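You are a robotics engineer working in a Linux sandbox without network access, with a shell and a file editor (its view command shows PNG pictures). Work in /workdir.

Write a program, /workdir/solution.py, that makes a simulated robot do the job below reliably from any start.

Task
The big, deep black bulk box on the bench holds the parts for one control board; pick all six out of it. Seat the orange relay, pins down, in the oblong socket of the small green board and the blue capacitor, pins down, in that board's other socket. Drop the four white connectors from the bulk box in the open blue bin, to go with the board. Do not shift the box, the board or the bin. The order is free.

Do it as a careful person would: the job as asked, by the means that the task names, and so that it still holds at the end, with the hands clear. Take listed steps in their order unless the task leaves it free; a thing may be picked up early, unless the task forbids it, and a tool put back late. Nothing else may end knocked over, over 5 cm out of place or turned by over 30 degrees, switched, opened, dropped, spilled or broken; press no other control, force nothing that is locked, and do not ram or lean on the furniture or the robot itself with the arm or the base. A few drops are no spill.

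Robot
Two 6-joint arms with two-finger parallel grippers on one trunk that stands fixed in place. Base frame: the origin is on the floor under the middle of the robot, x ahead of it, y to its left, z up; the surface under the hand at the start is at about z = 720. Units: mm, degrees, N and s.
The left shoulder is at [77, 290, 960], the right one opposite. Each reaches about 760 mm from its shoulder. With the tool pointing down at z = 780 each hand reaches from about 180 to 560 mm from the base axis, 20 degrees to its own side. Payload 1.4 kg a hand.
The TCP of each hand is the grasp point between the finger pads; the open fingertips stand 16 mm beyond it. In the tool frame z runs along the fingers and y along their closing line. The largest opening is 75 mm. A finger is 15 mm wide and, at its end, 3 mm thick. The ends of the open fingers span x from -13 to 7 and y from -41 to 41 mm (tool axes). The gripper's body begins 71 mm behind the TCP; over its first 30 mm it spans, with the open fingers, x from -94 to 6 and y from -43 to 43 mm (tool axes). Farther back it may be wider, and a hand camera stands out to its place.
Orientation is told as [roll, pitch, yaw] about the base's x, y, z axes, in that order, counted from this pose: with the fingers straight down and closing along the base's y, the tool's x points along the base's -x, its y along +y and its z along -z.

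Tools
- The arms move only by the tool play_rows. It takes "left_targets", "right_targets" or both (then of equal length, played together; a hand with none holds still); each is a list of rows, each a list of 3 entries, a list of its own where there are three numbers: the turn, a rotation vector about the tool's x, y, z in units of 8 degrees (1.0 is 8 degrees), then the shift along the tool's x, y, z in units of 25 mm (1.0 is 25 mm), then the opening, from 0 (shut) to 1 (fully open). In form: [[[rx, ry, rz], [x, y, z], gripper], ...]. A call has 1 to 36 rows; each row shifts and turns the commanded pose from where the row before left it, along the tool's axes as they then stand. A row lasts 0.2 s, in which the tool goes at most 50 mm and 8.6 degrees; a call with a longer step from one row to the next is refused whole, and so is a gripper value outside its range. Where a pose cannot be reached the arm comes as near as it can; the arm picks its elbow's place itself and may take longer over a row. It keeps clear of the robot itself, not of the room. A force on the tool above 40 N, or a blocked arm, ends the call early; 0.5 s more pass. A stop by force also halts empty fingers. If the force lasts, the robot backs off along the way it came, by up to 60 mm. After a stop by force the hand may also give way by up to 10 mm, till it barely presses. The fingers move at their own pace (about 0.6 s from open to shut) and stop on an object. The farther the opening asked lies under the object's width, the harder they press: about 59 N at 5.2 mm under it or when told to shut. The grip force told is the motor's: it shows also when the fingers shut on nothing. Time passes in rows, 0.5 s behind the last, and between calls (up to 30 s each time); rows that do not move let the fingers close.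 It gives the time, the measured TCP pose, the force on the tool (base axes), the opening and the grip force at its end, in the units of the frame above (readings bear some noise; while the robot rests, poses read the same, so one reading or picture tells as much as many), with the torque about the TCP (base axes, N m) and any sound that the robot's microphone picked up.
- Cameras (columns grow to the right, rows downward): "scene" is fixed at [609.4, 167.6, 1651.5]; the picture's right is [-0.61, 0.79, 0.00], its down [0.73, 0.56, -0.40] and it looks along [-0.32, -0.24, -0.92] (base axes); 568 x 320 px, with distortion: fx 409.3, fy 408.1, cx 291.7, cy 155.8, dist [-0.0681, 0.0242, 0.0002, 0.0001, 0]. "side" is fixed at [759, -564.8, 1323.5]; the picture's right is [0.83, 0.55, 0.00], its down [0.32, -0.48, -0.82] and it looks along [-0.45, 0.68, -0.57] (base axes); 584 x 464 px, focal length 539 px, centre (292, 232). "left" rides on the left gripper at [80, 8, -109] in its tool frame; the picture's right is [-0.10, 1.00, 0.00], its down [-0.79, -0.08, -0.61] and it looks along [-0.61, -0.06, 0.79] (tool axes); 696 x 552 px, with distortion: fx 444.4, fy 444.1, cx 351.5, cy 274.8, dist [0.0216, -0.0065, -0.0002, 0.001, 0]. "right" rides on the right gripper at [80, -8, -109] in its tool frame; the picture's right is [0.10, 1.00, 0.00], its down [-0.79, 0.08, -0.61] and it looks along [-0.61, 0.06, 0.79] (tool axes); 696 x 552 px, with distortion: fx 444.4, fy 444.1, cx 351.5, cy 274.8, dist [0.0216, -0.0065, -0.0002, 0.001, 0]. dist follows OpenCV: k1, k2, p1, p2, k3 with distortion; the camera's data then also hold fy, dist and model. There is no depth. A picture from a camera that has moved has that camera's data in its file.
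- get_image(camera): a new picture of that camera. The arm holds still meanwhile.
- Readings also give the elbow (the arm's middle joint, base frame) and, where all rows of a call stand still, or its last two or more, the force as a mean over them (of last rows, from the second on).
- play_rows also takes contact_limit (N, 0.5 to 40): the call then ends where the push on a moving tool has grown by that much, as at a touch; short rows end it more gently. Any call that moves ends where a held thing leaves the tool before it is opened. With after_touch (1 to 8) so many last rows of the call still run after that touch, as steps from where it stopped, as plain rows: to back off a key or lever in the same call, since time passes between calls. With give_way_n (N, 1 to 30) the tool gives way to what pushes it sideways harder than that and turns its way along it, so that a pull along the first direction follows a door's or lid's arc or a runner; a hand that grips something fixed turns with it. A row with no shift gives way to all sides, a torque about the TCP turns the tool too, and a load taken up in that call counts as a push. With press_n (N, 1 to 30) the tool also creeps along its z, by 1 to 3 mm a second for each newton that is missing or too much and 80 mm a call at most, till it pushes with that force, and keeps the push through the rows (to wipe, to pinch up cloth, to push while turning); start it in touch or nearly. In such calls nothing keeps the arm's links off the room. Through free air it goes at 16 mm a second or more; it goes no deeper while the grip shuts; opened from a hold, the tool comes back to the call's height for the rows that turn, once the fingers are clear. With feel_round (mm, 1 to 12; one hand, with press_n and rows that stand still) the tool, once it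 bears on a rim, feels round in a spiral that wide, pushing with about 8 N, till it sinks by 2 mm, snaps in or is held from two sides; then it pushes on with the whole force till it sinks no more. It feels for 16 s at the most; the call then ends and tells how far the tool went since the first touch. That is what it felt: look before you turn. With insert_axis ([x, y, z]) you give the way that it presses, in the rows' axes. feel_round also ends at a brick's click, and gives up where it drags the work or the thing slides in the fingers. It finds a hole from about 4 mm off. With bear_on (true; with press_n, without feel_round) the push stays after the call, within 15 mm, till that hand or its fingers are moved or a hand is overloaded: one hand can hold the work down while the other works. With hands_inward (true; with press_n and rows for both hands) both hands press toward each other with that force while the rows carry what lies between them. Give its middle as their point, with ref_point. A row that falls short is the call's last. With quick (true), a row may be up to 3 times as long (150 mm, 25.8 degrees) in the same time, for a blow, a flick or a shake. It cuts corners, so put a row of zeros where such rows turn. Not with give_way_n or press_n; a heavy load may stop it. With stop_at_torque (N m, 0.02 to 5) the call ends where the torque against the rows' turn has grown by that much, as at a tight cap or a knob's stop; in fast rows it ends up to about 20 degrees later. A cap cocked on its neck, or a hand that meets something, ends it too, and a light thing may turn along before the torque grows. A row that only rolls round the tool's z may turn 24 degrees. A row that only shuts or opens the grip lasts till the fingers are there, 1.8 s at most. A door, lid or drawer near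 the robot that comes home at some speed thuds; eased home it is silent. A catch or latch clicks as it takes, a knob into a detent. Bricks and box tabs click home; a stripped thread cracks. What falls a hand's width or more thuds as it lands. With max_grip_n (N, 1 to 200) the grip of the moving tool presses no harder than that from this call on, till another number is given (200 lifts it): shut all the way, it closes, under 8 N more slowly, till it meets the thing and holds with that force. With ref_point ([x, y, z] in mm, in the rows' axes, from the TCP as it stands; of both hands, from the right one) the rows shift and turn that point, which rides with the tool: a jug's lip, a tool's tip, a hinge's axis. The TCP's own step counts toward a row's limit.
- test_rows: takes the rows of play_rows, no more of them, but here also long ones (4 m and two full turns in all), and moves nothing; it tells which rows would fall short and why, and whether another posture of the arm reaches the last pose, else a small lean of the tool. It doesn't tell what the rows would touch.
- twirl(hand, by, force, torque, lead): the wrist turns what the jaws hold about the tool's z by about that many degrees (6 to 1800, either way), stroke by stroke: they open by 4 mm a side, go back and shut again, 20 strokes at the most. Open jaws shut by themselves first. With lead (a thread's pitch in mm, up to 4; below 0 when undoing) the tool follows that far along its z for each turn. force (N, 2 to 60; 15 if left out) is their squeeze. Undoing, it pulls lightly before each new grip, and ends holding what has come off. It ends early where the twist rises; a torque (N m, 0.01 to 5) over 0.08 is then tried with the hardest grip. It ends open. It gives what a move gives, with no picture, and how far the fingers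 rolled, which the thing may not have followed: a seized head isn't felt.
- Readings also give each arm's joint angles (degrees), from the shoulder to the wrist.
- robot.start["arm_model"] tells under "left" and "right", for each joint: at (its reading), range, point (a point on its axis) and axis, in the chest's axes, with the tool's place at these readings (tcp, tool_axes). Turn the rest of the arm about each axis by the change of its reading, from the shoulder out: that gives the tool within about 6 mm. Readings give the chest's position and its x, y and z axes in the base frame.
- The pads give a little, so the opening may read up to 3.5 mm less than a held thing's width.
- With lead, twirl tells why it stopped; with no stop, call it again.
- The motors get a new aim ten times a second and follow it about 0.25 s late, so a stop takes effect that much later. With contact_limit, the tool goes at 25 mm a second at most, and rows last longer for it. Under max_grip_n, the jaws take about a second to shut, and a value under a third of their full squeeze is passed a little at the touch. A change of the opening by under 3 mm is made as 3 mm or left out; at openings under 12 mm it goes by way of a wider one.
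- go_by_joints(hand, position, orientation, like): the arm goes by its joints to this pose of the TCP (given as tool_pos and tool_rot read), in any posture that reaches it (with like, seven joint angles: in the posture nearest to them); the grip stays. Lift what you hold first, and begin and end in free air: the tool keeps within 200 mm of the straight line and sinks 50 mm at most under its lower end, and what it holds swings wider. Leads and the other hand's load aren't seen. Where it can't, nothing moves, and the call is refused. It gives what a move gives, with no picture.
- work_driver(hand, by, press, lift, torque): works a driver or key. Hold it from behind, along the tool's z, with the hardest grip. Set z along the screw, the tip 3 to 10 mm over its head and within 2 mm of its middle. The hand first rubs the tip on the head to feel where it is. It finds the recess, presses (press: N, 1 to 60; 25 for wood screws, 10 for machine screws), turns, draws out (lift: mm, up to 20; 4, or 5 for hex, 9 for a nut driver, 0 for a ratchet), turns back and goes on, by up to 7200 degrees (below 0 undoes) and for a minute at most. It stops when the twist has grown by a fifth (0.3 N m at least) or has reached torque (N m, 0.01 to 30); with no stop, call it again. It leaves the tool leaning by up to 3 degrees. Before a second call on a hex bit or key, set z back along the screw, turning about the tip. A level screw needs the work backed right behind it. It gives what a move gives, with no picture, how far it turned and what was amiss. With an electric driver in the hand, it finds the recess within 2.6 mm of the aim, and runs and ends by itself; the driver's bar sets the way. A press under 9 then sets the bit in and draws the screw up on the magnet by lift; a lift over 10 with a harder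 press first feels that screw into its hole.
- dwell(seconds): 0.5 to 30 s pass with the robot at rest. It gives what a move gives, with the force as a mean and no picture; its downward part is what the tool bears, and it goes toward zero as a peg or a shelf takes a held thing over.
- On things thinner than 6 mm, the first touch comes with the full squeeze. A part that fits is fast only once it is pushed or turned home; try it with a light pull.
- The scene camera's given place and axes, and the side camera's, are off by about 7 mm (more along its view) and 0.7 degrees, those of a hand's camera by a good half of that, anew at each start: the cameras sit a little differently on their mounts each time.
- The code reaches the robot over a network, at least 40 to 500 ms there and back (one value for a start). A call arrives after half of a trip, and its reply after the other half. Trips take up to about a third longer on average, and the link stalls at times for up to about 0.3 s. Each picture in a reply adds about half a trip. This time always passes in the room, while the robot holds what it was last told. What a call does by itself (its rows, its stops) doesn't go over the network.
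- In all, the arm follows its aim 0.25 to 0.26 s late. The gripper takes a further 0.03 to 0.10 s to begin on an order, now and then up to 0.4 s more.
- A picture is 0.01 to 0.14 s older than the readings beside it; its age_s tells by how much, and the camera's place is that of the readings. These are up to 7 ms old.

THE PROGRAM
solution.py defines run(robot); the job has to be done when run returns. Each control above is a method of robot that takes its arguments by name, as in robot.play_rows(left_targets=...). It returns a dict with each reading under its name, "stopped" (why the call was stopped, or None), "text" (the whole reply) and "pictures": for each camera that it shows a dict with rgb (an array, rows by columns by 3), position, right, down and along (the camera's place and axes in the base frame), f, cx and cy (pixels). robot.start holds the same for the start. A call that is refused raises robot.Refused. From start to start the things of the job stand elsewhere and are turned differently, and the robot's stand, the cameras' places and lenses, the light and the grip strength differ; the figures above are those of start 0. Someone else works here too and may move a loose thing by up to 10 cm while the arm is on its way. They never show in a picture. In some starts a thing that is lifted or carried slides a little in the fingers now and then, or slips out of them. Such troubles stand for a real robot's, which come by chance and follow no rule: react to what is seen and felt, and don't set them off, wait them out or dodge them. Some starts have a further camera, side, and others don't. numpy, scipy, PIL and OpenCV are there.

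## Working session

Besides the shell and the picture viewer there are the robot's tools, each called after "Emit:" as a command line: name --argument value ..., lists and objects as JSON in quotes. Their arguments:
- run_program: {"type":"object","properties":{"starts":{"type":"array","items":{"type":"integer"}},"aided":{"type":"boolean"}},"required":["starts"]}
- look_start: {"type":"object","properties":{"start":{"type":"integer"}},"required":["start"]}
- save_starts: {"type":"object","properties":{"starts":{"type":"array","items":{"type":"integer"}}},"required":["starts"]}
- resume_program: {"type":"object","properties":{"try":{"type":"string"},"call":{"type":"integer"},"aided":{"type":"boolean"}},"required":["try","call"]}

Start 0 reads:
time: 0.0
left_tool_pos: [305.8, 134.3, 961.8]
left_tool_rot: [-0.2, -0.4, -0.2]
left_ft_force: [-0.9, -0.3, -0.3]
left_torque: [0.05, 0.0, 0.03]
left_gripper_width: 75.1
left_gripper_force: 0.1
left_joint angles: [29.8, 13.2, 0.0, 93.9, 72.5, 90.0, 29.6]
left_elbow: [130.1, 259.9, 1217.0]
right_tool_pos: [312.7, -127.0, 965.2]
right_tool_rot: [0.5, -1.2, 0.0]
right_ft_force: [-1.0, -0.1, 0.8]
right_torque: [-0.02, 0.0, 0.03]
right_gripper_width: 75.1
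right_gripper_force: 0.0
right_joint angles: [30.3, 14.4, 0.0, 91.4, 72.8, 90.2, 30.3]
right_elbow: [134.0, -257.0, 1216.0]
chest position: [0.1, -0.0, 960.0]
chest axes: [[1.0, -0.0002, 0.0], [0.0002, 1.0, 0.0], [0.0, 0.0, 1.0]]
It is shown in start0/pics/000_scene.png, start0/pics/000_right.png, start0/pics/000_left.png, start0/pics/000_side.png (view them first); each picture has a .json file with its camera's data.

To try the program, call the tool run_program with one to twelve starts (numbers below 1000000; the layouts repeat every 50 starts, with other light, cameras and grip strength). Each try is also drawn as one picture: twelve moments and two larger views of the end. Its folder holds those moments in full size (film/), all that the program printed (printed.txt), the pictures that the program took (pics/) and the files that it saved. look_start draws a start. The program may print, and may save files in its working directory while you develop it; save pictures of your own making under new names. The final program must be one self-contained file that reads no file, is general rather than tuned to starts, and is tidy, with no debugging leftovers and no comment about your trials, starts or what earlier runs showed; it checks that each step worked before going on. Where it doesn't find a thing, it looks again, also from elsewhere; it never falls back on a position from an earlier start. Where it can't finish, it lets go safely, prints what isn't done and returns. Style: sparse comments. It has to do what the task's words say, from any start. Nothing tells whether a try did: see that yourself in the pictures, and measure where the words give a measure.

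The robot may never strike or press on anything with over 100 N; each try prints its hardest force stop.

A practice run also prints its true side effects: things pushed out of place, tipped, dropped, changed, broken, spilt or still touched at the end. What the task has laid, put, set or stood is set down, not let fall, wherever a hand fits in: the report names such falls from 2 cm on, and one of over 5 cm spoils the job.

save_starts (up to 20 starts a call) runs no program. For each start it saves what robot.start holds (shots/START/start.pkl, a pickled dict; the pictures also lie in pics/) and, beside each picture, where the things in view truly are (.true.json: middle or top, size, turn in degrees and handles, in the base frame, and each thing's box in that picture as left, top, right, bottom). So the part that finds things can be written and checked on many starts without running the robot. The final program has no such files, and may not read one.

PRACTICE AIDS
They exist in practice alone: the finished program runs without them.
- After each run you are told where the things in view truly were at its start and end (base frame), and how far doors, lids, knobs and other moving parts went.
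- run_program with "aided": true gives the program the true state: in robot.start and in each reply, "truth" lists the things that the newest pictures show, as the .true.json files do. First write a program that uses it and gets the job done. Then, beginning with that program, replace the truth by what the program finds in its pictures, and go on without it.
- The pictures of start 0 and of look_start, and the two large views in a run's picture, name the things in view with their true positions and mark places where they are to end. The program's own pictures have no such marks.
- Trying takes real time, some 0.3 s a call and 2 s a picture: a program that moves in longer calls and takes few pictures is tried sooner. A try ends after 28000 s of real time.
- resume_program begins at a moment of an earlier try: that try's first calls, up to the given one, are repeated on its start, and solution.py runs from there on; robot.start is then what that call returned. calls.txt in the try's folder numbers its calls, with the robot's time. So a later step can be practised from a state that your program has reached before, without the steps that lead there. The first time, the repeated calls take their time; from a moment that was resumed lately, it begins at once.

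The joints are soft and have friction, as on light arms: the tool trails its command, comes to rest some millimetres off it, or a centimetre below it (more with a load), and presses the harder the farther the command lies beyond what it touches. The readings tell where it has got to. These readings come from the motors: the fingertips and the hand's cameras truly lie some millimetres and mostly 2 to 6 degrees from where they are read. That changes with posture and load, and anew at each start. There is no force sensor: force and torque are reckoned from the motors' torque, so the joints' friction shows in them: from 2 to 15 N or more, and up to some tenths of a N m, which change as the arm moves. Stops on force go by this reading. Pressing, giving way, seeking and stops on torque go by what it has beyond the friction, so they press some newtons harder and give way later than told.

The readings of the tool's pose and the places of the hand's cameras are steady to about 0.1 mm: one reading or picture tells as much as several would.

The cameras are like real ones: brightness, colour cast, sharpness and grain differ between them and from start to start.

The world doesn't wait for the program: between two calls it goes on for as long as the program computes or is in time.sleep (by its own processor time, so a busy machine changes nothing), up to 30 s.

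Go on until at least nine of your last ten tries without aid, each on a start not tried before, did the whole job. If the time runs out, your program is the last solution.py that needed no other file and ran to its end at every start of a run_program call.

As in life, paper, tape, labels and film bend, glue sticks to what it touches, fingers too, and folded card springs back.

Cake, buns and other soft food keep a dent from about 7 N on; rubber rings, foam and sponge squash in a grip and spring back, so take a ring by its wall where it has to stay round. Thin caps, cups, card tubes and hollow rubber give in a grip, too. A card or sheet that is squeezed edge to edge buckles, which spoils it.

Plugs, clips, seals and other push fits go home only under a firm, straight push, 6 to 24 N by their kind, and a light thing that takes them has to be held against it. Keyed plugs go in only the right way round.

```bash
cd /workdir; ls -laR . | head -50; cat start0/pics/*.json; nproc; free -g
```

```text
.:
total 16
drwxr-xr-x  4 agent agent 4096 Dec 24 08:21 .
drwxr-xr-x 22 root  root  4096 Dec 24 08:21 ..
drwxr-xr-x  2 agent agent 4096 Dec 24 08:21 pics
drwxr-xr-x  3 agent agent 4096 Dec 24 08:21 start0

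./pics:
total 8
drwxr-xr-x 2 agent agent 4096 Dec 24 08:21 .
drwxr-xr-x 4 agent agent 4096 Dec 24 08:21 ..

./start0:
total 12
drwxr-xr-x 3 agent agent 4096 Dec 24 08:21 .
drwxr-xr-x 4 agent agent 4096 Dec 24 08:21 ..
drwxr-xr-x 2 agent agent 4096 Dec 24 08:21 pics

./start0/pics:
total 1804
drwxr-xr-x 2 agent agent   4096 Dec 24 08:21 .
drwxr-xr-x 3 agent agent   4096 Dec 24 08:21 ..
-rw-r--r-- 1 agent agent    276 Jan  1  1970 000_left.json
-rw-r--r-- 1 agent agent 531705 Jan  1  1970 000_left.png
-rw-r--r-- 1 agent agent    275 Jan  1  1970 000_right.json
-rw-r--r-- 1 agent agent 537704 Jan  1  1970 000_right.png
-rw-r--r-- 1 agent agent    272 Jan  1  1970 000_scene.json
-rw-r--r-- 1 agent agent 298299 Jan  1  1970 000_scene.png
-rw-r--r-- 1 agent agent    193 Jan  1  1970 000_side.json
-rw-r--r-- 1 agent agent 449163 Jan  1  1970 000_side.png
{"position": [224.8, 142.3, 1070.7], "right": [0.0994, 0.9951, -0.0024], "down": [0.7833, -0.0767, 0.6169], "along": [0.6137, -0.0632, -0.7871], "f": 444.4, "cx": 351.5, "cy": 274.8, "fy": 444.1, "dist": [0.0216, -0.0065, -0.0002, 0.001, 0], "model": "radial", "age_s": 0.044}{"position": [230.3, -135.6, 1072.6], "right": [-0.1004, 0.9949, 0.0078], "down": [0.7737, 0.0732, 0.6293], "along": [0.6256, 0.0692, -0.7771], "f": 444.4, "cx": 351.5, "cy": 274.8, "fy": 444.1, "dist": [0.0216, -0.0065, -0.0002, 0.001, 0], "model": "radial", "age_s": 0.038}{"position": [609.4, 167.6, 1651.5], "right": [-0.6105, 0.792, 0.0], "down": [0.7261, 0.5597, -0.3994], "along": [-0.3163, -0.2438, -0.9168], "f": 409.3, "cx": 291.7, "cy": 155.8, "fy": 408.1, "dist": [-0.0681, 0.0242, 0.0002, 0.0001, 0], "model": "radial", "age_s": 0.03}{"position": [759.0, -564.8, 1323.5], "right": [0.833, 0.5533, 0.0], "down": [0.3177, -0.4783, -0.8187], "along": [-0.453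, 0.682, -0.5742], "f": 539.3, "cx": 292.0, "cy": 232.0, "age_s": 0.044}2
               total        used        free      shared  buff/cache   available
Mem:               3           0           3           0           0           3
Swap:              0           0           0
```

View /workdir/start0/pics/000_scene.png

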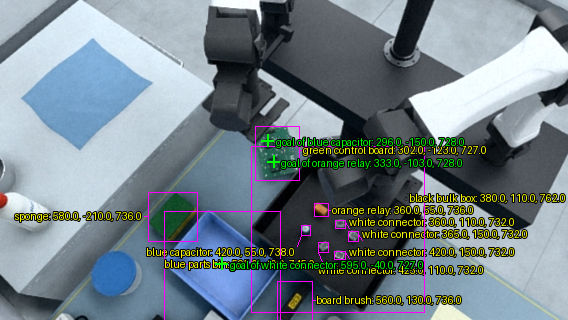

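View /workdir/start0/pics/000_right.png

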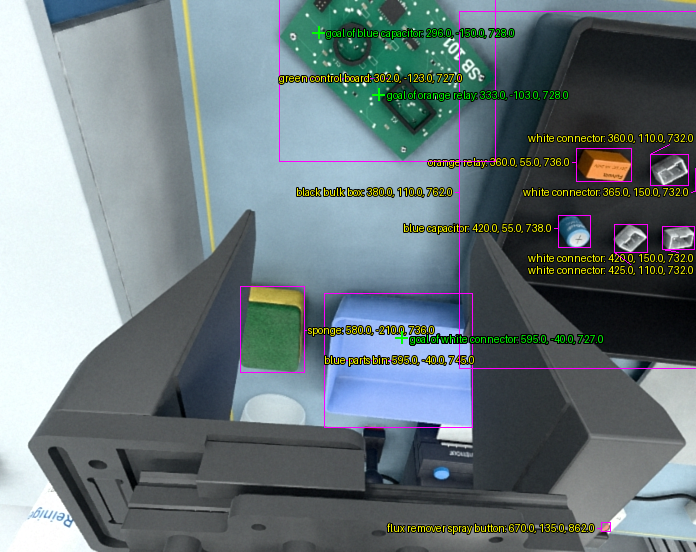

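View /workdir/start0/pics/000_left.png

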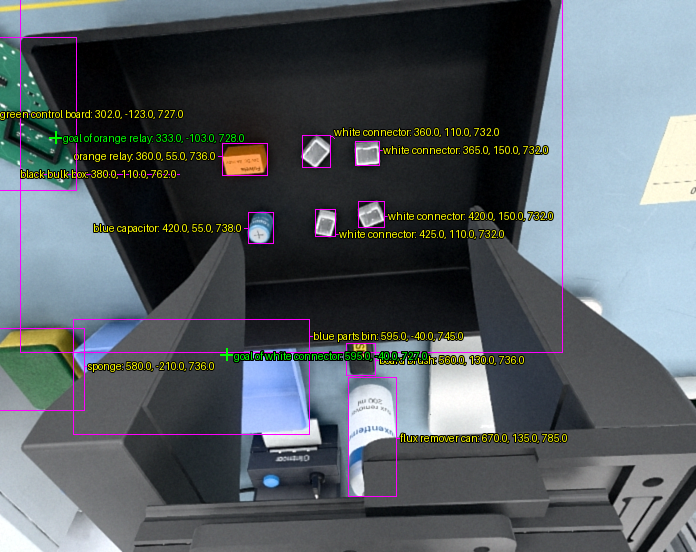

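View /workdir/start0/pics/000_side.png

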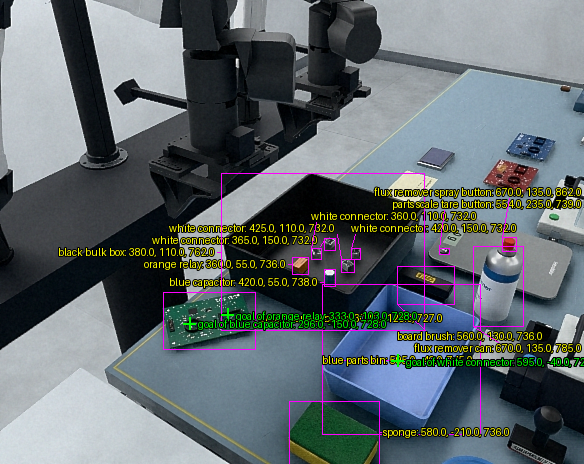

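Emit:
save_starts --starts '[0,1,2,3,4,5,6,7,8,9,10,11,12,13,14,15,16,17,18,19]'

```text
shots/0: start.pkl, pics/000_scene.true.json, pics/000_right.true.json, pics/000_left.true.json, pics/000_side.true.json
shots/1: start.pkl, pics/000_scene.true.json, pics/000_right.true.json, pics/000_left.true.json, pics/000_side.true.json
shots/2: start.pkl, pics/000_scene.true.json, pics/000_right.true.json, pics/000_left.true.json, pics/000_side.true.json
shots/3: start.pkl, pics/000_scene.true.json, pics/000_right.true.json, pics/000_left.true.json, pics/000_side.true.json
shots/4: start.pkl, pics/000_scene.true.json, pics/000_right.true.json, pics/000_left.true.json, pics/000_side.true.json
shots/5: start.pkl, pics/000_scene.true.json, pics/000_right.true.json, pics/000_left.true.json, pics/000_side.true.json
shots/6: start.pkl, pics/000_scene.true.json, pics/000_right.true.json, pics/000_left.true.json, pics/000_side.true.json
shots/7: start.pkl, pics/000_scene.true.json, pics/000_right.true.json, pics/000_left.true.json, pics/000_side.true.json
shots/8: start.pkl, pics/000_scene.true.json, pics/000_right.true.json, pics/000_left.true.json, pics/000_side.true.json
shots/9: start.pkl, pics/000_scene.true.json, pics/000_right.true.json, pics/000_left.true.json, pics/000_side.true.json
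shots/10: start.pkl, pics/000_scene.true.json, pics/000_right.true.json, pics/000_left.true.json, pics/000_side.true.json
shots/11: start.pkl, pics/000_scene.true.json, pics/000_right.true.json, pics/000_left.true.json, pics/000_side.true.json
shots/12: start.pkl, pics/000_scene.true.json, pics/000_right.true.json, pics/000_left.true.json, pics/000_side.true.json
shots/13: start.pkl, pics/000_scene.true.json, pics/000_right.true.json, pics/000_left.true.json, pics/000_side.true.json
shots/14: start.pkl, pics/000_scene.true.json, pics/000_right.true.json, pics/000_left.true.json, pics/000_side.true.json
shots/15: start.pkl, pics/000_scene.true.json, pics/000_right.true.json, pics/000_left.true.json, pics/000_side.true.json
shots/16: start.pkl, pics/000_scene.true.json, pics/000_right.true.json, pics/000_left.true.json, pics/000_side.true.json
shots/17: start.pkl, pics/000_scene.true.json, pics/000_right.true.json, pics/000_left.true.json, pics/000_side.true.json
shots/18: start.pkl, pics/000_scene.true.json, pics/000_right.true.json, pics/000_left.true.json, pics/000_side.true.json
shots/19: start.pkl, pics/000_scene.true.json, pics/000_right.true.json, pics/000_left.true.json, pics/000_side.true.json
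```

```bash
cd /workdir; ls shots/0 shots/0/pics; cat shots/0/pics/000_scene.true.json; echo; cat shots/0/pics/000_side.true.json | head -c 1500; python3 -c "
import pickle
d=pickle.load(open('shots/0/start.pkl','rb'))
for k,v in d.items():
    if k=='pictures':
        for c,p in v.items(): print(c,{a:(b if a!='rgb' else b.shape) for a,b in p.items()})
    else: print(k,repr(v))
"; python3 -c "import cv2,scipy,numpy,sys;print(cv2.__version__,scipy.__version__,numpy.__version__,sys.version)"; pip list 2>/dev/null
```

```text
shots/0:
pics
start.pkl

shots/0/pics:
000_left.json
000_left.png
000_left.true.json
000_right.json
000_right.png
000_right.true.json
000_scene.json
000_scene.png
000_scene.true.json
000_side.json
000_side.png
000_side.true.json
{"time_s": 0.0, "things": [{"name": "orange relay", "centre": [360.0, 55.0, 736.0], "size": [29.0, 15.0, 24.0], "yaw": -90.0, "tilt": 0, "foot_top_z": [724.0, 748.0], "box": [314, 203, 328, 216]}, {"name": "green board relay socket", "top": [333.0, -103.0, 728.0], "size": [32.0, 18.0], "yaw": -129.0}, {"name": "blue capacitor", "centre": [420.0, 55.0, 738.0], "size": [18.0, 18.0, 28.0], "yaw": -90.0, "tilt": 0, "foot_top_z": [724.0, 752.0], "box": [301, 225, 310, 235]}, {"name": "green board capacitor socket", "top": [296.0, -150.0, 728.0], "size": [20.0, 20.0], "yaw": -129.0}, {"name": "white connector", "centre": [420.0, 150.0, 732.0], "size": [18.0, 14.0, 16.0], "yaw": -70.0, "tilt": 0, "foot_top_z": [724.0, 740.0], "box": [334, 251, 345, 259]}, {"name": "blue parts bin", "centre": [595.0, -40.0, 745.0], "size": [210.0, 150.0, 50.0], "yaw": -90.0, "tilt": 0, "foot_top_z": [720.0, 770.0], "box": [164, 211, 280, 323]}, {"name": "white connector", "centre": [425.0, 110.0, 732.0], "size": [18.0, 14.0, 16.0], "yaw": -20.0, "tilt":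 0, "foot_top_z": [724.0, 740.0], "box": [318, 242, 328, 252]}, {"name": "white connector", "centre": [365.0, 150.0, 732.0], "size": [18.0, 14.0, 16.0], "yaw": -90.0, "tilt": 0, "foot_top_z": [724.0, 740.0], "box": [348, 231, 358, 241]}, {"name": "white connector", "centre": [360.0, 110.0, 732.0], "size": [18.0, 14.0, 16.0], "yaw": -45.0, "tilt": 0, "foot_top_z": [724.0, 740.0], "box": [335, 220, 345, 228]}, {"name": "black bulk box", "centre": [380.0, 110.0, 762.0], "size": [240.0, 280.0, 85.0], "yaw": 0.0, "tilt": 0, "foot_top_z": [720.0, 805.0], "box": [251, 146, 424, 312]}, {"name": "green control board", "centre": [302.0, -123.0, 727.0], "size": [130.0, 90.0, 14.0], "yaw": -129.0, "tilt": 0, "foot_top_z": [720.0, 734.0], "box": [255, 126, 299, 180]}, {"name": "board brush", "centre": [560.0, 130.0, 736.0], "size": [90.0, 28.0, 32.0], "yaw": 0.0, "tilt": 0, "foot_top_z": [720.0, 752.0], "box": [277, 281, 312, 323]}, {"name": "parts scale tare button", "centre": [554.0, 235.0, 739.0], "handles": [[554.0, 235.0, 741.0]], "moves": "slides", "axis": [0.0, 0.0, -1.0], "now": -0.0, "shut_open": [0.0, 2.0]}, {"name": "sponge", "centre": [580.0, -210.0, 736.0], "corners": [[625.0, -240.0, 749.0], [625.0, -180.0, 723.0], [535.0, -180.0, 723.0], [535.0, -240.0, 723.0]], "top_z": 752.0, "box": [148, 192, 197, 241]}, {"name": "flux remover spray button", "centre": [670.0, 135.0, 862.0], "handles": [[670.0, 135.0, 869.0]], "moves": "slides", "axis": [0.0, 0.0, -1.0], "now": -0.0, "shut_open": [0.0, 3.0]}, {"name": "flux remover can", "centre": [670.0, 135.0, 785.0], "size": [52.0, 52.0, 130.0], "yaw": -90.0, "tilt": 0, "foot_top_z": [720.0, 850.0]}]}
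{"time_s": 0.0, "things": [{"name": "orange relay", "centre": [360.0, 55.0, 736.0], "size": [29.0, 15.0, 24.0], "yaw": -90.0, "tilt": 0, "foot_top_z": [724.0, 748.0], "box": [292, 257, 308, 274]}, {"name": "green board relay socket", "top": [333.0, -103.0, 728.0], "size": [32.0, 18.0], "yaw": -129.0}, {"name": "blue capacitor", "centre": [420.0, 55.0, 738.0], "size": [18.0, 18.0, 28.0], "yaw": -90.0, "tilt": 0, "foot_top_z": [724.0, 752.0], "box": [324, 269, 335, 286]}, {"name": "green board capacitor socket", "top": [296.0, -150.0, 728.0], "size": [20.0, 20.0], "yaw": -129.0}, {"name": "white connector", "centre": [420.0, 150.0, 732.0], "size": [18.0, 14.0, 16.0], "yaw": -70.0, "tilt": 0, "foot_top_z": [724.0, 740.0], "box": [351, 248, 360, 259]}, {"name": "blue parts bin", "centre": [595.0, -40.0, 745.0], "size": [210.0, 150.0, 50.0], "yaw": -90.0, "tilt": 0, "foot_top_z": [720.0, 770.0], "box": [322, 284, 480, 434]}, {"name": "white connector", "centre": [425.0, 110.0, 732.0], "size": [18.0, 14.0, 16.0], "yaw": -20.0, "tilt": 0, "foot_top_z": [724.0, 740.0], "box": [341, 259, 354, 272]}, {"name": "white connector", "centre": [365.0, 150.0, 732.0], "size": [18.0, 14.0, 16.0], "yaw": -90.0, "tilt": 0, "foot_top_z": [724.0, 740.0], "box": [324, 238, 335, 250]}, {"name": "white connector", "centre": [360.0, 110.0, 732.0], "size": [18.0, 14.0, 16.0], "yaw": -45.0, "tilt": 0, "foot_top_z": [724.0, 740.0], "box": [311, 248, 321, 259]}, {"name": "black bulk box", "centre": [380.0,stopped None
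text 'time: 0.0\nleft_tool_pos: [305.8, 134.3, 961.8]\nleft_tool_rot: [-0.2, -0.4, -0.2]\nleft_ft_force: [-0.9, -0.3, -0.3]\nleft_torque: [0.05, 0.0, 0.03]\nleft_gripper_width: 75.1\nleft_gripper_force: 0.1\nleft_joint angles: [29.8, 13.2, 0.0, 93.9, 72.5, 90.0, 29.6]\nleft_elbow: [130.1, 259.9, 1217.0]\nright_tool_pos: [312.7, -127.0, 965.2]\nright_tool_rot: [0.5, -1.2, 0.0]\nright_ft_force: [-1.0, -0.1, 0.8]\nright_torque: [-0.02, 0.0, 0.03]\nright_gripper_width: 75.1\nright_gripper_force: 0.0\nright_joint angles: [30.3, 14.4, 0.0, 91.4, 72.8, 90.2, 30.3]\nright_elbow: [134.0, -257.0, 1216.0]\nchest position: [0.1, -0.0, 960.0]\nchest axes: [[1.0, -0.0002, 0.0], [0.0002, 1.0, 0.0], [0.0, 0.0, 1.0]]'
time 0.0
left_tool_pos [305.8, 134.3, 961.8]
left_tool_rot [-0.2, -0.4, -0.2]
left_ft_force [-0.9, -0.3, -0.3]
left_torque [0.05, 0.0, 0.03]
left_gripper_width 75.1
left_gripper_force 0.1
left_joint angles [29.8, 13.2, 0.0, 93.9, 72.5, 90.0, 29.6]
left_elbow [130.1, 259.9, 1217.0]
right_tool_pos [312.7, -127.0, 965.2]
right_tool_rot [0.5, -1.2, 0.0]
right_ft_force [-1.0, -0.1, 0.8]
right_torque [-0.02, 0.0, 0.03]
right_gripper_width 75.1
right_gripper_force 0.0
right_joint angles [30.3, 14.4, 0.0, 91.4, 72.8, 90.2, 30.3]
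right_elbow [134.0, -257.0, 1216.0]
chest position [0.1, -0.0, 960.0]
chest axes [[1.0, -0.0002, 0.0], [0.0002, 1.0, 0.0], [0.0, 0.0, 1.0]]
scene {'position': array([ 609.4,  167.6, 1651.5]), 'right': array([-0.6105,  0.792 ,  0.    ]), 'down': array([ 0.7261,  0.5597, -0.3994]), 'along': array([-0.3163, -0.2438, -0.9168]), 'f': 409.3, 'cx': 291.7, 'cy': 155.8, 'fy': 408.1, 'dist': array([-0.0681,  0.0242,  0.0002,  0.0001,  0.    ]), 'model': 'radial', 'age_s': 0.03, 'rgb': (320, 568, 3)}
right {'position': array([ 230.3, -135.6, 1072.6]), 'right': array([-0.1004,  0.9949,  0.0078]), 'down': array([0.7737, 0.0732, 0.6293]), 'along': array([ 0.6256,  0.0692, -0.7771]), 'f': 444.4, 'cx': 351.5, 'cy': 274.8, 'fy': 444.1, 'dist': array([ 0.0216, -0.0065, -0.0002,  0.001 ,  0.    ]), 'model': 'radial', 'age_s': 0.038, 'rgb': (552, 696, 3)}
left {'position': array([ 224.8,  142.3, 1070.7]), 'right': array([ 0.0994,  0.9951, -0.0024]), 'down': array([ 0.7833, -0.0767,  0.6169]), 'along': array([ 0.6137, -0.0632, -0.7871]), 'f': 444.4, 'cx': 351.5, 'cy': 274.8, 'fy': 444.1, 'dist': array([ 0.0216, -0.0065, -0.0002,  0.001 ,  0.    ]), 'model': 'radial', 'age_s': 0.044, 'rgb': (552, 696, 3)}
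side {'position': array([ 759. , -564.8, 1323.5]), 'right': array([0.833 , 0.5533, 0.    ]), 'down': array([ 0.3177, -0.4783, -0.8187]), 'along': array([-0.453 ,  0.682 , -0.5742]), 'f': 539.3, 'cx': 292.0, 'cy': 232.0, 'age_s': 0.044, 'rgb': (464, 584, 3)}
arm_model {'left': {'at': [29.78, 13.19, 0.0, 93.9, 72.48, 90.01, 29.57], 'range': [[-148.0, 173.0], [-88.0, 118.0], [0.0, 0.0], [2.0, 175.0], [-88.0, 88.0], [2.0, 178.0], [-118.0, 118.0]], 'point': [[60.0, 300.0, -40.9], [77.3, 290.0, 0.0], [77.3, 290.0, 0.0], [129.6, 260.1, 257.0], [348.2, 135.0, 242.4], [383.0, 115.2, 168.7], [348.9, 134.7, 133.1]], 'axis': [[0.0, 0.0, -1.0], [0.4967, 0.8679, 0.0], [0.0, 0.0, 0.0], [0.4967, 0.8679, 0.0], [0.4967, 0.8679, 0.0], [0.8679, -0.4967, 0.0074], [-0.0065, 0.0036, 1.0]], 'slides': [False, False, False, False, False, False, False], 'tcp': [305.8, 134.4, 1.8], 'tool_axes': [[-1.0, 0.0036, -0.0065], [0.0036, 1.0, -0.0035], [0.0065, -0.0036, -1.0]]}, 'right': {'at': [30.34, 14.43, 0.0, 91.41, 72.82, 90.16, 30.27], 'range': [[-148.0, 173.0], [-88.0, 118.0], [0.0, 0.0], [2.0, 175.0], [-88.0, 88.0], [2.0, 178.0], [-118.0, 118.0]], 'point': [[60.0, -300.0, -40.9], [77.2, -289.9, 0.0], [77.2, -289.9, 0.0], [134.0, -256.7, 255.7], [351.6, -129.3, 246.5], [387.2, -108.5, 173.5], [353.8, -128.2, 137.2]], 'axis': [[0.0, 0.0, 1.0], [-0.5051, 0.8631, 0.0], [0.0, 0.0, 0.0], [-0.5051, 0.8631, 0.0], [-0.5051, 0.8631, 0.0], [-0.8628, -0.5049, -0.0234], [0.0216, 0.0094, -0.9997]], 'slides': [False, False, False, False, False, False, False], 'tcp': [312.7, -127.0, 5.3], 'tool_axes': [[-0.9998, -0.0011, -0.0216], [-0.0013, 1.0, 0.0094], [0.0216, 0.0094, -0.9997]]}}
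4.12.0 1.16.1 2.3.5 3.13.15 (main, Aug  5 2026, 12:25:43) [GCC 15.3.0]
```

Emit:
save_starts --starts '[20,21,22,23,24,25,26,27,28,29,30,31,32,33,34,35,36,37,38,39]'

```text
shots/20: start.pkl, pics/000_scene.true.json, pics/000_right.true.json, pics/000_left.true.json, pics/000_side.true.json
shots/21: start.pkl, pics/000_scene.true.json, pics/000_right.true.json, pics/000_left.true.json, pics/000_side.true.json
shots/22: start.pkl, pics/000_scene.true.json, pics/000_right.true.json, pics/000_left.true.json, pics/000_side.true.json
shots/23: start.pkl, pics/000_scene.true.json, pics/000_right.true.json, pics/000_left.true.json, pics/000_side.true.json
shots/24: start.pkl, pics/000_scene.true.json, pics/000_right.true.json, pics/000_left.true.json, pics/000_side.true.json
shots/25: start.pkl, pics/000_scene.true.json, pics/000_right.true.json, pics/000_left.true.json, pics/000_side.true.json
shots/26: start.pkl, pics/000_scene.true.json, pics/000_right.true.json, pics/000_left.true.json, pics/000_side.true.json
shots/27: start.pkl, pics/000_scene.true.json, pics/000_right.true.json, pics/000_left.true.json, pics/000_side.true.json
shots/28: start.pkl, pics/000_scene.true.json, pics/000_right.true.json, pics/000_left.true.json, pics/000_side.true.json
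shots/29: start.pkl, pics/000_scene.true.json, pics/000_right.true.json, pics/000_left.true.json, pics/000_side.true.json
shots/30: start.pkl, pics/000_scene.true.json, pics/000_right.true.json, pics/000_left.true.json, pics/000_side.true.json
shots/31: start.pkl, pics/000_scene.true.json, pics/000_right.true.json, pics/000_left.true.json, pics/000_side.true.json
shots/32: start.pkl, pics/000_scene.true.json, pics/000_right.true.json, pics/000_left.true.json, pics/000_side.true.json
shots/33: start.pkl, pics/000_scene.true.json, pics/000_right.true.json, pics/000_left.true.json, pics/000_side.true.json
shots/34: start.pkl, pics/000_scene.true.json, pics/000_right.true.json, pics/000_left.true.json, pics/000_side.true.json
shots/35: start.pkl, pics/000_scene.true.json, pics/000_right.true.json, pics/000_left.true.json, pics/000_side.true.json
shots/36: start.pkl, pics/000_scene.true.json, pics/000_right.true.json, pics/000_left.true.json, pics/000_side.true.json
shots/37: start.pkl, pics/000_scene.true.json, pics/000_right.true.json, pics/000_left.true.json, pics/000_side.true.json
shots/38: start.pkl, pics/000_scene.true.json, pics/000_right.true.json, pics/000_left.true.json, pics/000_side.true.json
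shots/39: start.pkl, pics/000_scene.true.json, pics/000_right.true.json, pics/000_left.true.json, pics/000_side.true.json
```

```bash
cd /workdir; mkdir -p dev; cat > dev/common.py <<'E'
import json,pickle,glob,os,numpy as np,cv2
def load(s):
    d=pickle.load(open(f'/workdir/shots/{s}/start.pkl','rb'))
    th={}
    for f in glob.glob(f'/workdir/shots/{s}/pics/*.true.json'):
        for t in json.load(open(f))['things']:
            k=(t['name'],tuple(t.get('centre',t.get('top',[0]))))
            th[k]=t
    return d,list(th.values())
def montage(ims,cols,w=None):
    H=max(i.shape[0] for i in ims);W=max(i.shape[1] for i in ims)
    rows=(len(ims)+cols-1)//cols
    o=np.zeros((rows*H,cols*W,3),np.uint8)
    for k,i in enumerate(ims):
        if i.ndim==2: i=np.dstack([i]*3)
        o[k//cols*H:k//cols*H+i.shape[0],k%cols*W:k%cols*W+i.shape[1]]=i
    return o
def save(n,rgb): cv2.imwrite(n,rgb[...,::-1])
E
cd dev; python3 -c "
from common import *
for s in range(40):
    d,th=load(s)
    print(s,list(d['pictures']),d['chest position'],d['left_tool_pos'],d['right_tool_pos'],d['pictures']['left']['rgb'].shape,d['pictures']['left']['f'])
    for n in ['black bulk box','green control board','blue parts bin','orange relay','green board relay socket','blue capacitor','green board capacitor socket','white connector']:
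        print('   ',n[:18],*[(t.get('centre',t.get('top')),t['size'],t['yaw'],t.get('tilt')) for t in th if t['name']==n]) if s<8 else None
"
```

```text
0 ['scene', 'right', 'left', 'side'] [0.1, -0.0, 960.0] [305.8, 134.3, 961.8] [312.7, -127.0, 965.2] (552, 696, 3) 444.4
    black bulk box ([380.0, 110.0, 762.0], [240.0, 280.0, 85.0], 0.0, 0)
    green control boar ([302.0, -123.0, 727.0], [130.0, 90.0, 14.0], -129.0, 0)
    blue parts bin ([595.0, -40.0, 745.0], [210.0, 150.0, 50.0], -90.0, 0)
    orange relay ([360.0, 55.0, 736.0], [29.0, 15.0, 24.0], -90.0, 0)
    green board relay  ([333.0, -103.0, 728.0], [32.0, 18.0], -129.0, None)
    blue capacitor ([420.0, 55.0, 738.0], [18.0, 18.0, 28.0], -90.0, 0)
    green board capaci ([296.0, -150.0, 728.0], [20.0, 20.0], -129.0, None)
    white connector ([420.0, 150.0, 732.0], [18.0, 14.0, 16.0], -70.0, 0) ([425.0, 110.0, 732.0], [18.0, 14.0, 16.0], -20.0, 0) ([365.0, 150.0, 732.0], [18.0, 14.0, 16.0], -90.0, 0) ([360.0, 110.0, 732.0], [18.0, 14.0, 16.0], -45.0, 0)
1 ['scene', 'right', 'left', 'side'] [-0.0, -0.2, 959.9] [286.1, 170.5, 1028.7] [323.5, -82.3, 961.6] (552, 696, 3) 444.4
    black bulk box ([380.0, 110.0, 762.0], [240.0, 280.0, 85.0], 0.0, 0)
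    green control boar ([406.0, -146.0, 727.0], [130.0, 90.0, 14.0], -15.0, 0)
    blue parts bin ([595.0, -40.0, 745.0], [210.0, 150.0, 50.0], -90.0, 0)
    orange relay ([360.0, 55.0, 736.0], [29.0, 15.0, 24.0], -90.0, 0)
    green board relay  ([375.0, -125.0, 728.0], [32.0, 18.0], -15.0, None)
    blue capacitor ([420.0, 55.0, 738.0], [18.0, 18.0, 28.0], -90.0, 0)
    green board capaci ([433.0, -141.0, 728.0], [20.0, 20.0], -15.0, None)
    white connector ([420.0, 150.0, 732.0], [18.0, 14.0, 16.0], -70.0, 0) ([425.0, 110.0, 732.0], [18.0, 14.0, 16.0], -20.0, 0) ([365.0, 150.0, 732.0], [18.0, 14.0, 16.0], -90.0, 0) ([360.0, 110.0, 732.0], [18.0, 14.0, 16.0], -45.0, 0)
2 ['scene', 'right', 'left', 'side'] [-0.1, -0.1, 960.2] [337.4, 204.6, 962.0] [306.8, -127.7, 961.1] (552, 696, 3) 444.4
    black bulk box ([380.0, 110.0, 762.0], [240.0, 280.0, 85.0], 0.0, 0)
    green control boar ([418.0, -122.0, 727.0], [130.0, 90.0, 14.0], 144.0, 0)
    blue parts bin ([595.0, -40.0, 745.0], [210.0, 150.0, 50.0], -90.0, 0)
    orange relay ([360.0, 55.0, 736.0], [29.0, 15.0, 24.0], -90.0, 0)
    green board relay  ([439.0, -152.0, 728.0], [32.0, 18.0], 144.0, None)
    blue capacitor ([420.0, 55.0, 738.0], [18.0, 18.0, 28.0], -90.0, 0)
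    green board capaci ([391.0, -117.0, 728.0], [20.0, 20.0], 144.0, None)
    white connector ([420.0, 150.0, 732.0], [18.0, 14.0, 16.0], -70.0, 0) ([425.0, 110.0, 732.0], [18.0, 14.0, 16.0], -20.0, 0) ([365.0, 150.0, 732.0], [18.0, 14.0, 16.0], -90.0, 0) ([360.0, 110.0, 732.0], [18.0, 14.0, 16.0], -45.0, 0)
3 ['scene', 'right', 'left', 'side'] [0.1, -0.1, 960.1] [307.8, 133.3, 961.8] [300.0, -143.3, 1014.5] (552, 696, 3) 444.4
    black bulk box ([430.0, 110.0, 762.0], [240.0, 280.0, 85.0], 0.0, 0)
    green control boar ([382.0, -221.0, 727.0], [130.0, 90.0, 14.0], -114.0, 0)
    blue parts bin ([645.0, -40.0, 745.0], [210.0, 150.0, 50.0], -90.0, 0)
    orange relay ([410.0, 55.0, 736.0], [29.0, 15.0, 24.0], -90.0, 0)
    green board relay  ([407.0, -194.0, 728.0], [32.0, 18.0], -114.0, None)
    blue capacitor ([470.0, 55.0, 738.0], [18.0, 18.0, 28.0], -90.0, 0)
    green board capaci ([383.0, -249.0, 728.0], [20.0, 20.0], -114.0, None)
    white connector ([470.0, 150.0, 732.0], [18.0, 14.0, 16.0], -70.0, 0) ([475.0, 110.0, 732.0], [18.0, 14.0, 16.0], -20.0, 0) ([415.0, 150.0, 732.0], [18.0, 14.0, 16.0], -90.0, 0) ([410.0, 110.0, 732.0], [18.0, 14.0, 16.0], -45.0, 0)
4 ['scene', 'right', 'left', 'side'] [-0.1, 0.0, 960.0] [313.1, 119.8, 961.6] [329.4, -216.5, 992.4] (552, 696, 3) 444.4
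    black bulk box ([330.0, 60.0, 762.0], [240.0, 280.0, 85.0], 0.0, 0)
    green control boar ([332.0, -261.0, 727.0], [130.0, 90.0, 14.0], -127.0, 0)
    blue parts bin ([545.0, -90.0, 745.0], [210.0, 150.0, 50.0], -90.0, 0)
    orange relay ([310.0, 5.0, 736.0], [29.0, 15.0, 24.0], -90.0, 0)
    green board relay  ([363.0, -240.0, 728.0], [32.0, 18.0], -127.0, None)
    blue capacitor ([370.0, 5.0, 738.0], [18.0, 18.0, 28.0], -90.0, 0)
    green board capaci ([326.0, -288.0, 728.0], [20.0, 20.0], -127.0, None)
    white connector ([370.0, 100.0, 732.0], [18.0, 14.0, 16.0], -70.0, 0) ([375.0, 60.0, 732.0], [18.0, 14.0, 16.0], -20.0, 0) ([315.0, 100.0, 732.0], [18.0, 14.0, 16.0], -90.0, 0) ([310.0, 60.0, 732.0], [18.0, 14.0, 16.0], -45.0, 0)
5 ['scene', 'right', 'left', 'side'] [0.1, -0.0, 959.9] [282.9, 176.3, 1019.4] [263.4, -67.1, 985.1] (552, 696, 3) 444.4
    black bulk box ([330.0, 160.0, 762.0], [240.0, 280.0, 85.0], 0.0, 0)
    green control boar ([388.0, -165.0, 727.0], [130.0, 90.0, 14.0], -3.0, 0)
    blue parts bin ([545.0, 10.0, 745.0], [210.0, 150.0, 50.0], -90.0, 0)
    orange relay ([310.0, 105.0, 736.0], [29.0, 15.0, 24.0], -90.0, 0)
    green board relay  ([354.0, -151.0, 728.0], [32.0, 18.0], -3.0, None)
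    blue capacitor ([370.0, 105.0, 738.0], [18.0, 18.0, 28.0], -90.0, 0)
    green board capaci ([414.0, -154.0, 728.0], [20.0, 20.0], -3.0, None)
    white connector ([370.0, 200.0, 732.0], [18.0, 14.0, 16.0], -70.0, 0) ([375.0, 160.0, 732.0], [18.0, 14.0, 16.0], -20.0, 0) ([315.0, 200.0, 732.0], [18.0, 14.0, 16.0], -90.0, 0) ([310.0, 160.0, 732.0], [18.0, 14.0, 16.0], -45.0, 0)
6 ['scene', 'right', 'left', 'side'] [0.0, 0.0, 960.0] [330.6, 214.1, 999.5] [316.7, -101.7, 961.8] (552, 696, 3) 444.4
    black bulk box ([430.0, 110.0, 762.0], [240.0, 280.0, 85.0], 0.0, 0)
    green control boar ([441.0, -122.0, 727.0], [130.0, 90.0, 14.0], 177.0, 0)
    blue parts bin ([645.0, -40.0, 745.0], [210.0, 150.0, 50.0], -90.0, 0)
    orange relay ([410.0, 55.0, 736.0], [29.0, 15.0, 24.0], -90.0, 0)
    green board relay  ([475.0, -136.0, 728.0], [32.0, 18.0], 177.0, None)
    blue capacitor ([470.0, 55.0, 738.0], [18.0, 18.0, 28.0], -90.0, 0)
    green board capaci ([415.0, -133.0, 728.0], [20.0, 20.0], 177.0, None)
    white connector ([470.0, 150.0, 732.0], [18.0, 14.0, 16.0], -70.0, 0) ([475.0, 110.0, 732.0], [18.0, 14.0, 16.0], -20.0, 0) ([415.0, 150.0, 732.0], [18.0, 14.0, 16.0], -90.0, 0) ([410.0, 110.0, 732.0], [18.0, 14.0, 16.0], -45.0, 0)
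7 ['scene', 'right', 'left', 'side'] [-0.2, -0.0, 959.8] [304.8, 132.9, 1017.1] [321.6, -83.0, 961.8] (552, 696, 3) 444.4
    black bulk box ([330.0, 110.0, 762.0], [240.0, 280.0, 85.0], 0.0, 0)
    green control boar ([293.0, -121.0, 727.0], [130.0, 90.0, 14.0], 151.0, 0)
    blue parts bin ([545.0, -40.0, 745.0], [210.0, 150.0, 50.0], -90.0, 0)
    orange relay ([310.0, 55.0, 736.0], [29.0, 15.0, 24.0], -90.0, 0)
    green board relay  ([318.0, -149.0, 728.0], [32.0, 18.0], 151.0, None)
    blue capacitor ([370.0, 55.0, 738.0], [18.0, 18.0, 28.0], -90.0, 0)
    green board capaci ([265.0, -119.0, 728.0], [20.0, 20.0], 151.0, None)
    white connector ([370.0, 150.0, 732.0], [18.0, 14.0, 16.0], -70.0, 0) ([375.0, 110.0, 732.0], [18.0, 14.0, 16.0], -20.0, 0) ([315.0, 150.0, 732.0], [18.0, 14.0, 16.0], -90.0, 0) ([310.0, 110.0, 732.0], [18.0, 14.0, 16.0], -45.0, 0)
8 ['scene', 'right', 'left', 'side'] [-0.2, 0.1, 960.1] [366.2, 233.4, 961.4] [314.2, -107.7, 961.7] (552, 696, 3) 444.4
9 ['scene', 'right', 'left', 'side'] [0.1, 0.0, 960.0] [302.8, 140.3, 961.9] [253.3, -97.4, 1005.1] (552, 696, 3) 444.4
10 ['scene', 'right', 'left', 'side'] [0.1, -0.2, 959.9] [248.0, 111.7, 1025.6] [310.5, -118.6, 992.1] (552, 696, 3) 444.4
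11 ['scene', 'right', 'left', 'side'] [0.0, -0.0, 960.1] [331.2, 285.4, 961.1] [320.3, -94.6, 961.7] (552, 696, 3) 444.4
12 ['scene', 'right', 'left', 'side'] [-0.0, -0.1, 960.1] [302.7, 134.5, 960.8] [313.5, -111.5, 985.2] (552, 696, 3) 444.4
13 ['scene', 'right', 'left', 'side'] [-0.3, 0.2, 960.1] [305.5, 128.3, 961.9] [307.6, -129.8, 962.0] (552, 696, 3) 444.4
14 ['scene', 'right', 'left', 'side'] [0.1, 0.0, 960.0] [310.0, 121.3, 961.5] [304.0, -137.2, 961.5] (552, 696, 3) 444.4
15 ['scene', 'right', 'left', 'side'] [0.0, -0.1, 959.9] [287.4, 170.8, 1023.7] [258.2, -91.5, 999.8] (552, 696, 3) 444.4
16 ['scene', 'right', 'left', 'side'] [-0.1, 0.0, 960.0] [342.5, 196.7, 961.2] [262.0, -78.3, 1000.6] (552, 696, 3) 444.4
17 ['scene', 'right', 'left', 'side'] [-0.0, -0.1, 960.3] [315.5, 104.1, 962.0] [311.5, -127.6, 965.2] (552, 696, 3) 444.4
18 ['scene', 'right', 'left', 'side'] [-0.0, 0.2, 960.0] [369.1, 267.9, 961.1] [265.3, -65.0, 961.5] (552, 696, 3) 444.4
19 ['scene', 'right', 'left', 'side'] [0.0, -0.0, 959.9] [302.5, 139.2, 961.4] [255.8, -91.5, 996.5] (552, 696, 3) 444.4
20 ['scene', 'right', 'left', 'side'] [-0.1, 0.2, 960.1] [358.3, 236.2, 960.1] [266.5, -58.8, 961.6] (552, 696, 3) 444.4
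21 ['scene', 'right', 'left', 'side'] [0.0, -0.0, 960.0] [290.2, 164.6, 1021.9] [314.4, -109.8, 961.6] (552, 696, 3) 444.4
22 ['scene', 'right', 'left', 'side'] [-0.1, -0.1, 960.1] [353.4, 180.0, 960.8] [268.2, -57.8, 962.0] (552, 696, 3) 444.4
23 ['scene', 'right', 'left', 'side'] [-0.0, -0.0, 959.9] [347.6, 188.6, 961.8] [301.1, -142.3, 963.1] (552, 696, 3) 444.4
24 ['scene', 'right', 'left', 'side'] [0.1, -0.0, 960.1] [354.2, 173.9, 961.9] [301.7, -136.5, 961.1] (552, 696, 3) 444.4
25 ['scene', 'right', 'left', 'side'] [-0.1, -0.1, 959.9] [313.1, 278.1, 1024.3] [269.6, -46.8, 961.1] (552, 696, 3) 444.4
26 ['scene', 'right', 'left', 'side'] [-0.0, 0.2, 960.0] [288.4, 167.5, 1009.5] [317.6, -98.0, 961.6] (552, 696, 3) 444.4
27 ['scene', 'right', 'left', 'side'] [-0.1, -0.2, 960.0] [352.4, 180.8, 961.7] [321.1, -94.3, 961.5] (552, 696, 3) 444.4
28 ['scene', 'right', 'left', 'side'] [0.1, 0.1, 960.1] [310.7, 114.9, 961.7] [307.2, -129.3, 961.9] (552, 696, 3) 444.4
29 ['scene', 'right', 'left', 'side'] [0.1, 0.1, 959.8] [308.8, 130.3, 992.1] [301.2, -143.7, 961.5] (552, 696, 3) 444.4
30 ['scene', 'right', 'left', 'side'] [0.0, 0.2, 960.1] [309.8, 127.1, 961.7] [307.2, -125.3, 961.7] (552, 696, 3) 444.4
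31 ['scene', 'right', 'left', 'side'] [-0.1, -0.1, 960.0] [311.7, 240.0, 960.8] [319.4, -95.6, 961.8] (552, 696, 3) 444.4
32 ['scene', 'right', 'left', 'side'] [0.0, 0.1, 959.9] [362.3, 263.8, 961.2] [266.6, -59.6, 961.4] (552, 696, 3) 444.4
33 ['scene', 'right', 'left', 'side'] [0.1, 0.1, 959.9] [307.8, 127.0, 1007.0] [320.4, -96.2, 962.1] (552, 696, 3) 444.4
34 ['scene', 'right', 'left', 'side'] [-0.0, 0.1, 959.9] [303.5, 135.0, 1017.4] [264.8, -77.0, 1011.6] (552, 696, 3) 444.4
35 ['scene', 'right', 'left', 'side'] [-0.1, -0.0, 960.2] [305.1, 134.2, 962.0] [320.2, -94.5, 961.9] (552, 696, 3) 444.4
36 ['scene', 'right', 'left', 'side'] [-0.1, 0.0, 959.9] [319.1, 96.1, 962.5] [294.9, -155.8, 993.8] (552, 696, 3) 444.4
37 ['scene', 'right', 'left', 'side'] [0.1, 0.0, 960.0] [314.3, 112.0, 962.2] [354.0, -227.6, 961.6] (552, 696, 3) 444.4
38 ['scene', 'right', 'left', 'side'] [0.0, 0.1, 960.0] [352.6, 175.3, 961.8] [306.8, -130.1, 961.5] (552, 696, 3) 444.4
39 ['scene', 'right', 'left', 'side'] [-0.1, 0.3, 960.0] [310.2, 242.3, 1010.7] [260.0, -77.7, 992.4] (552, 696, 3) 444.4
```

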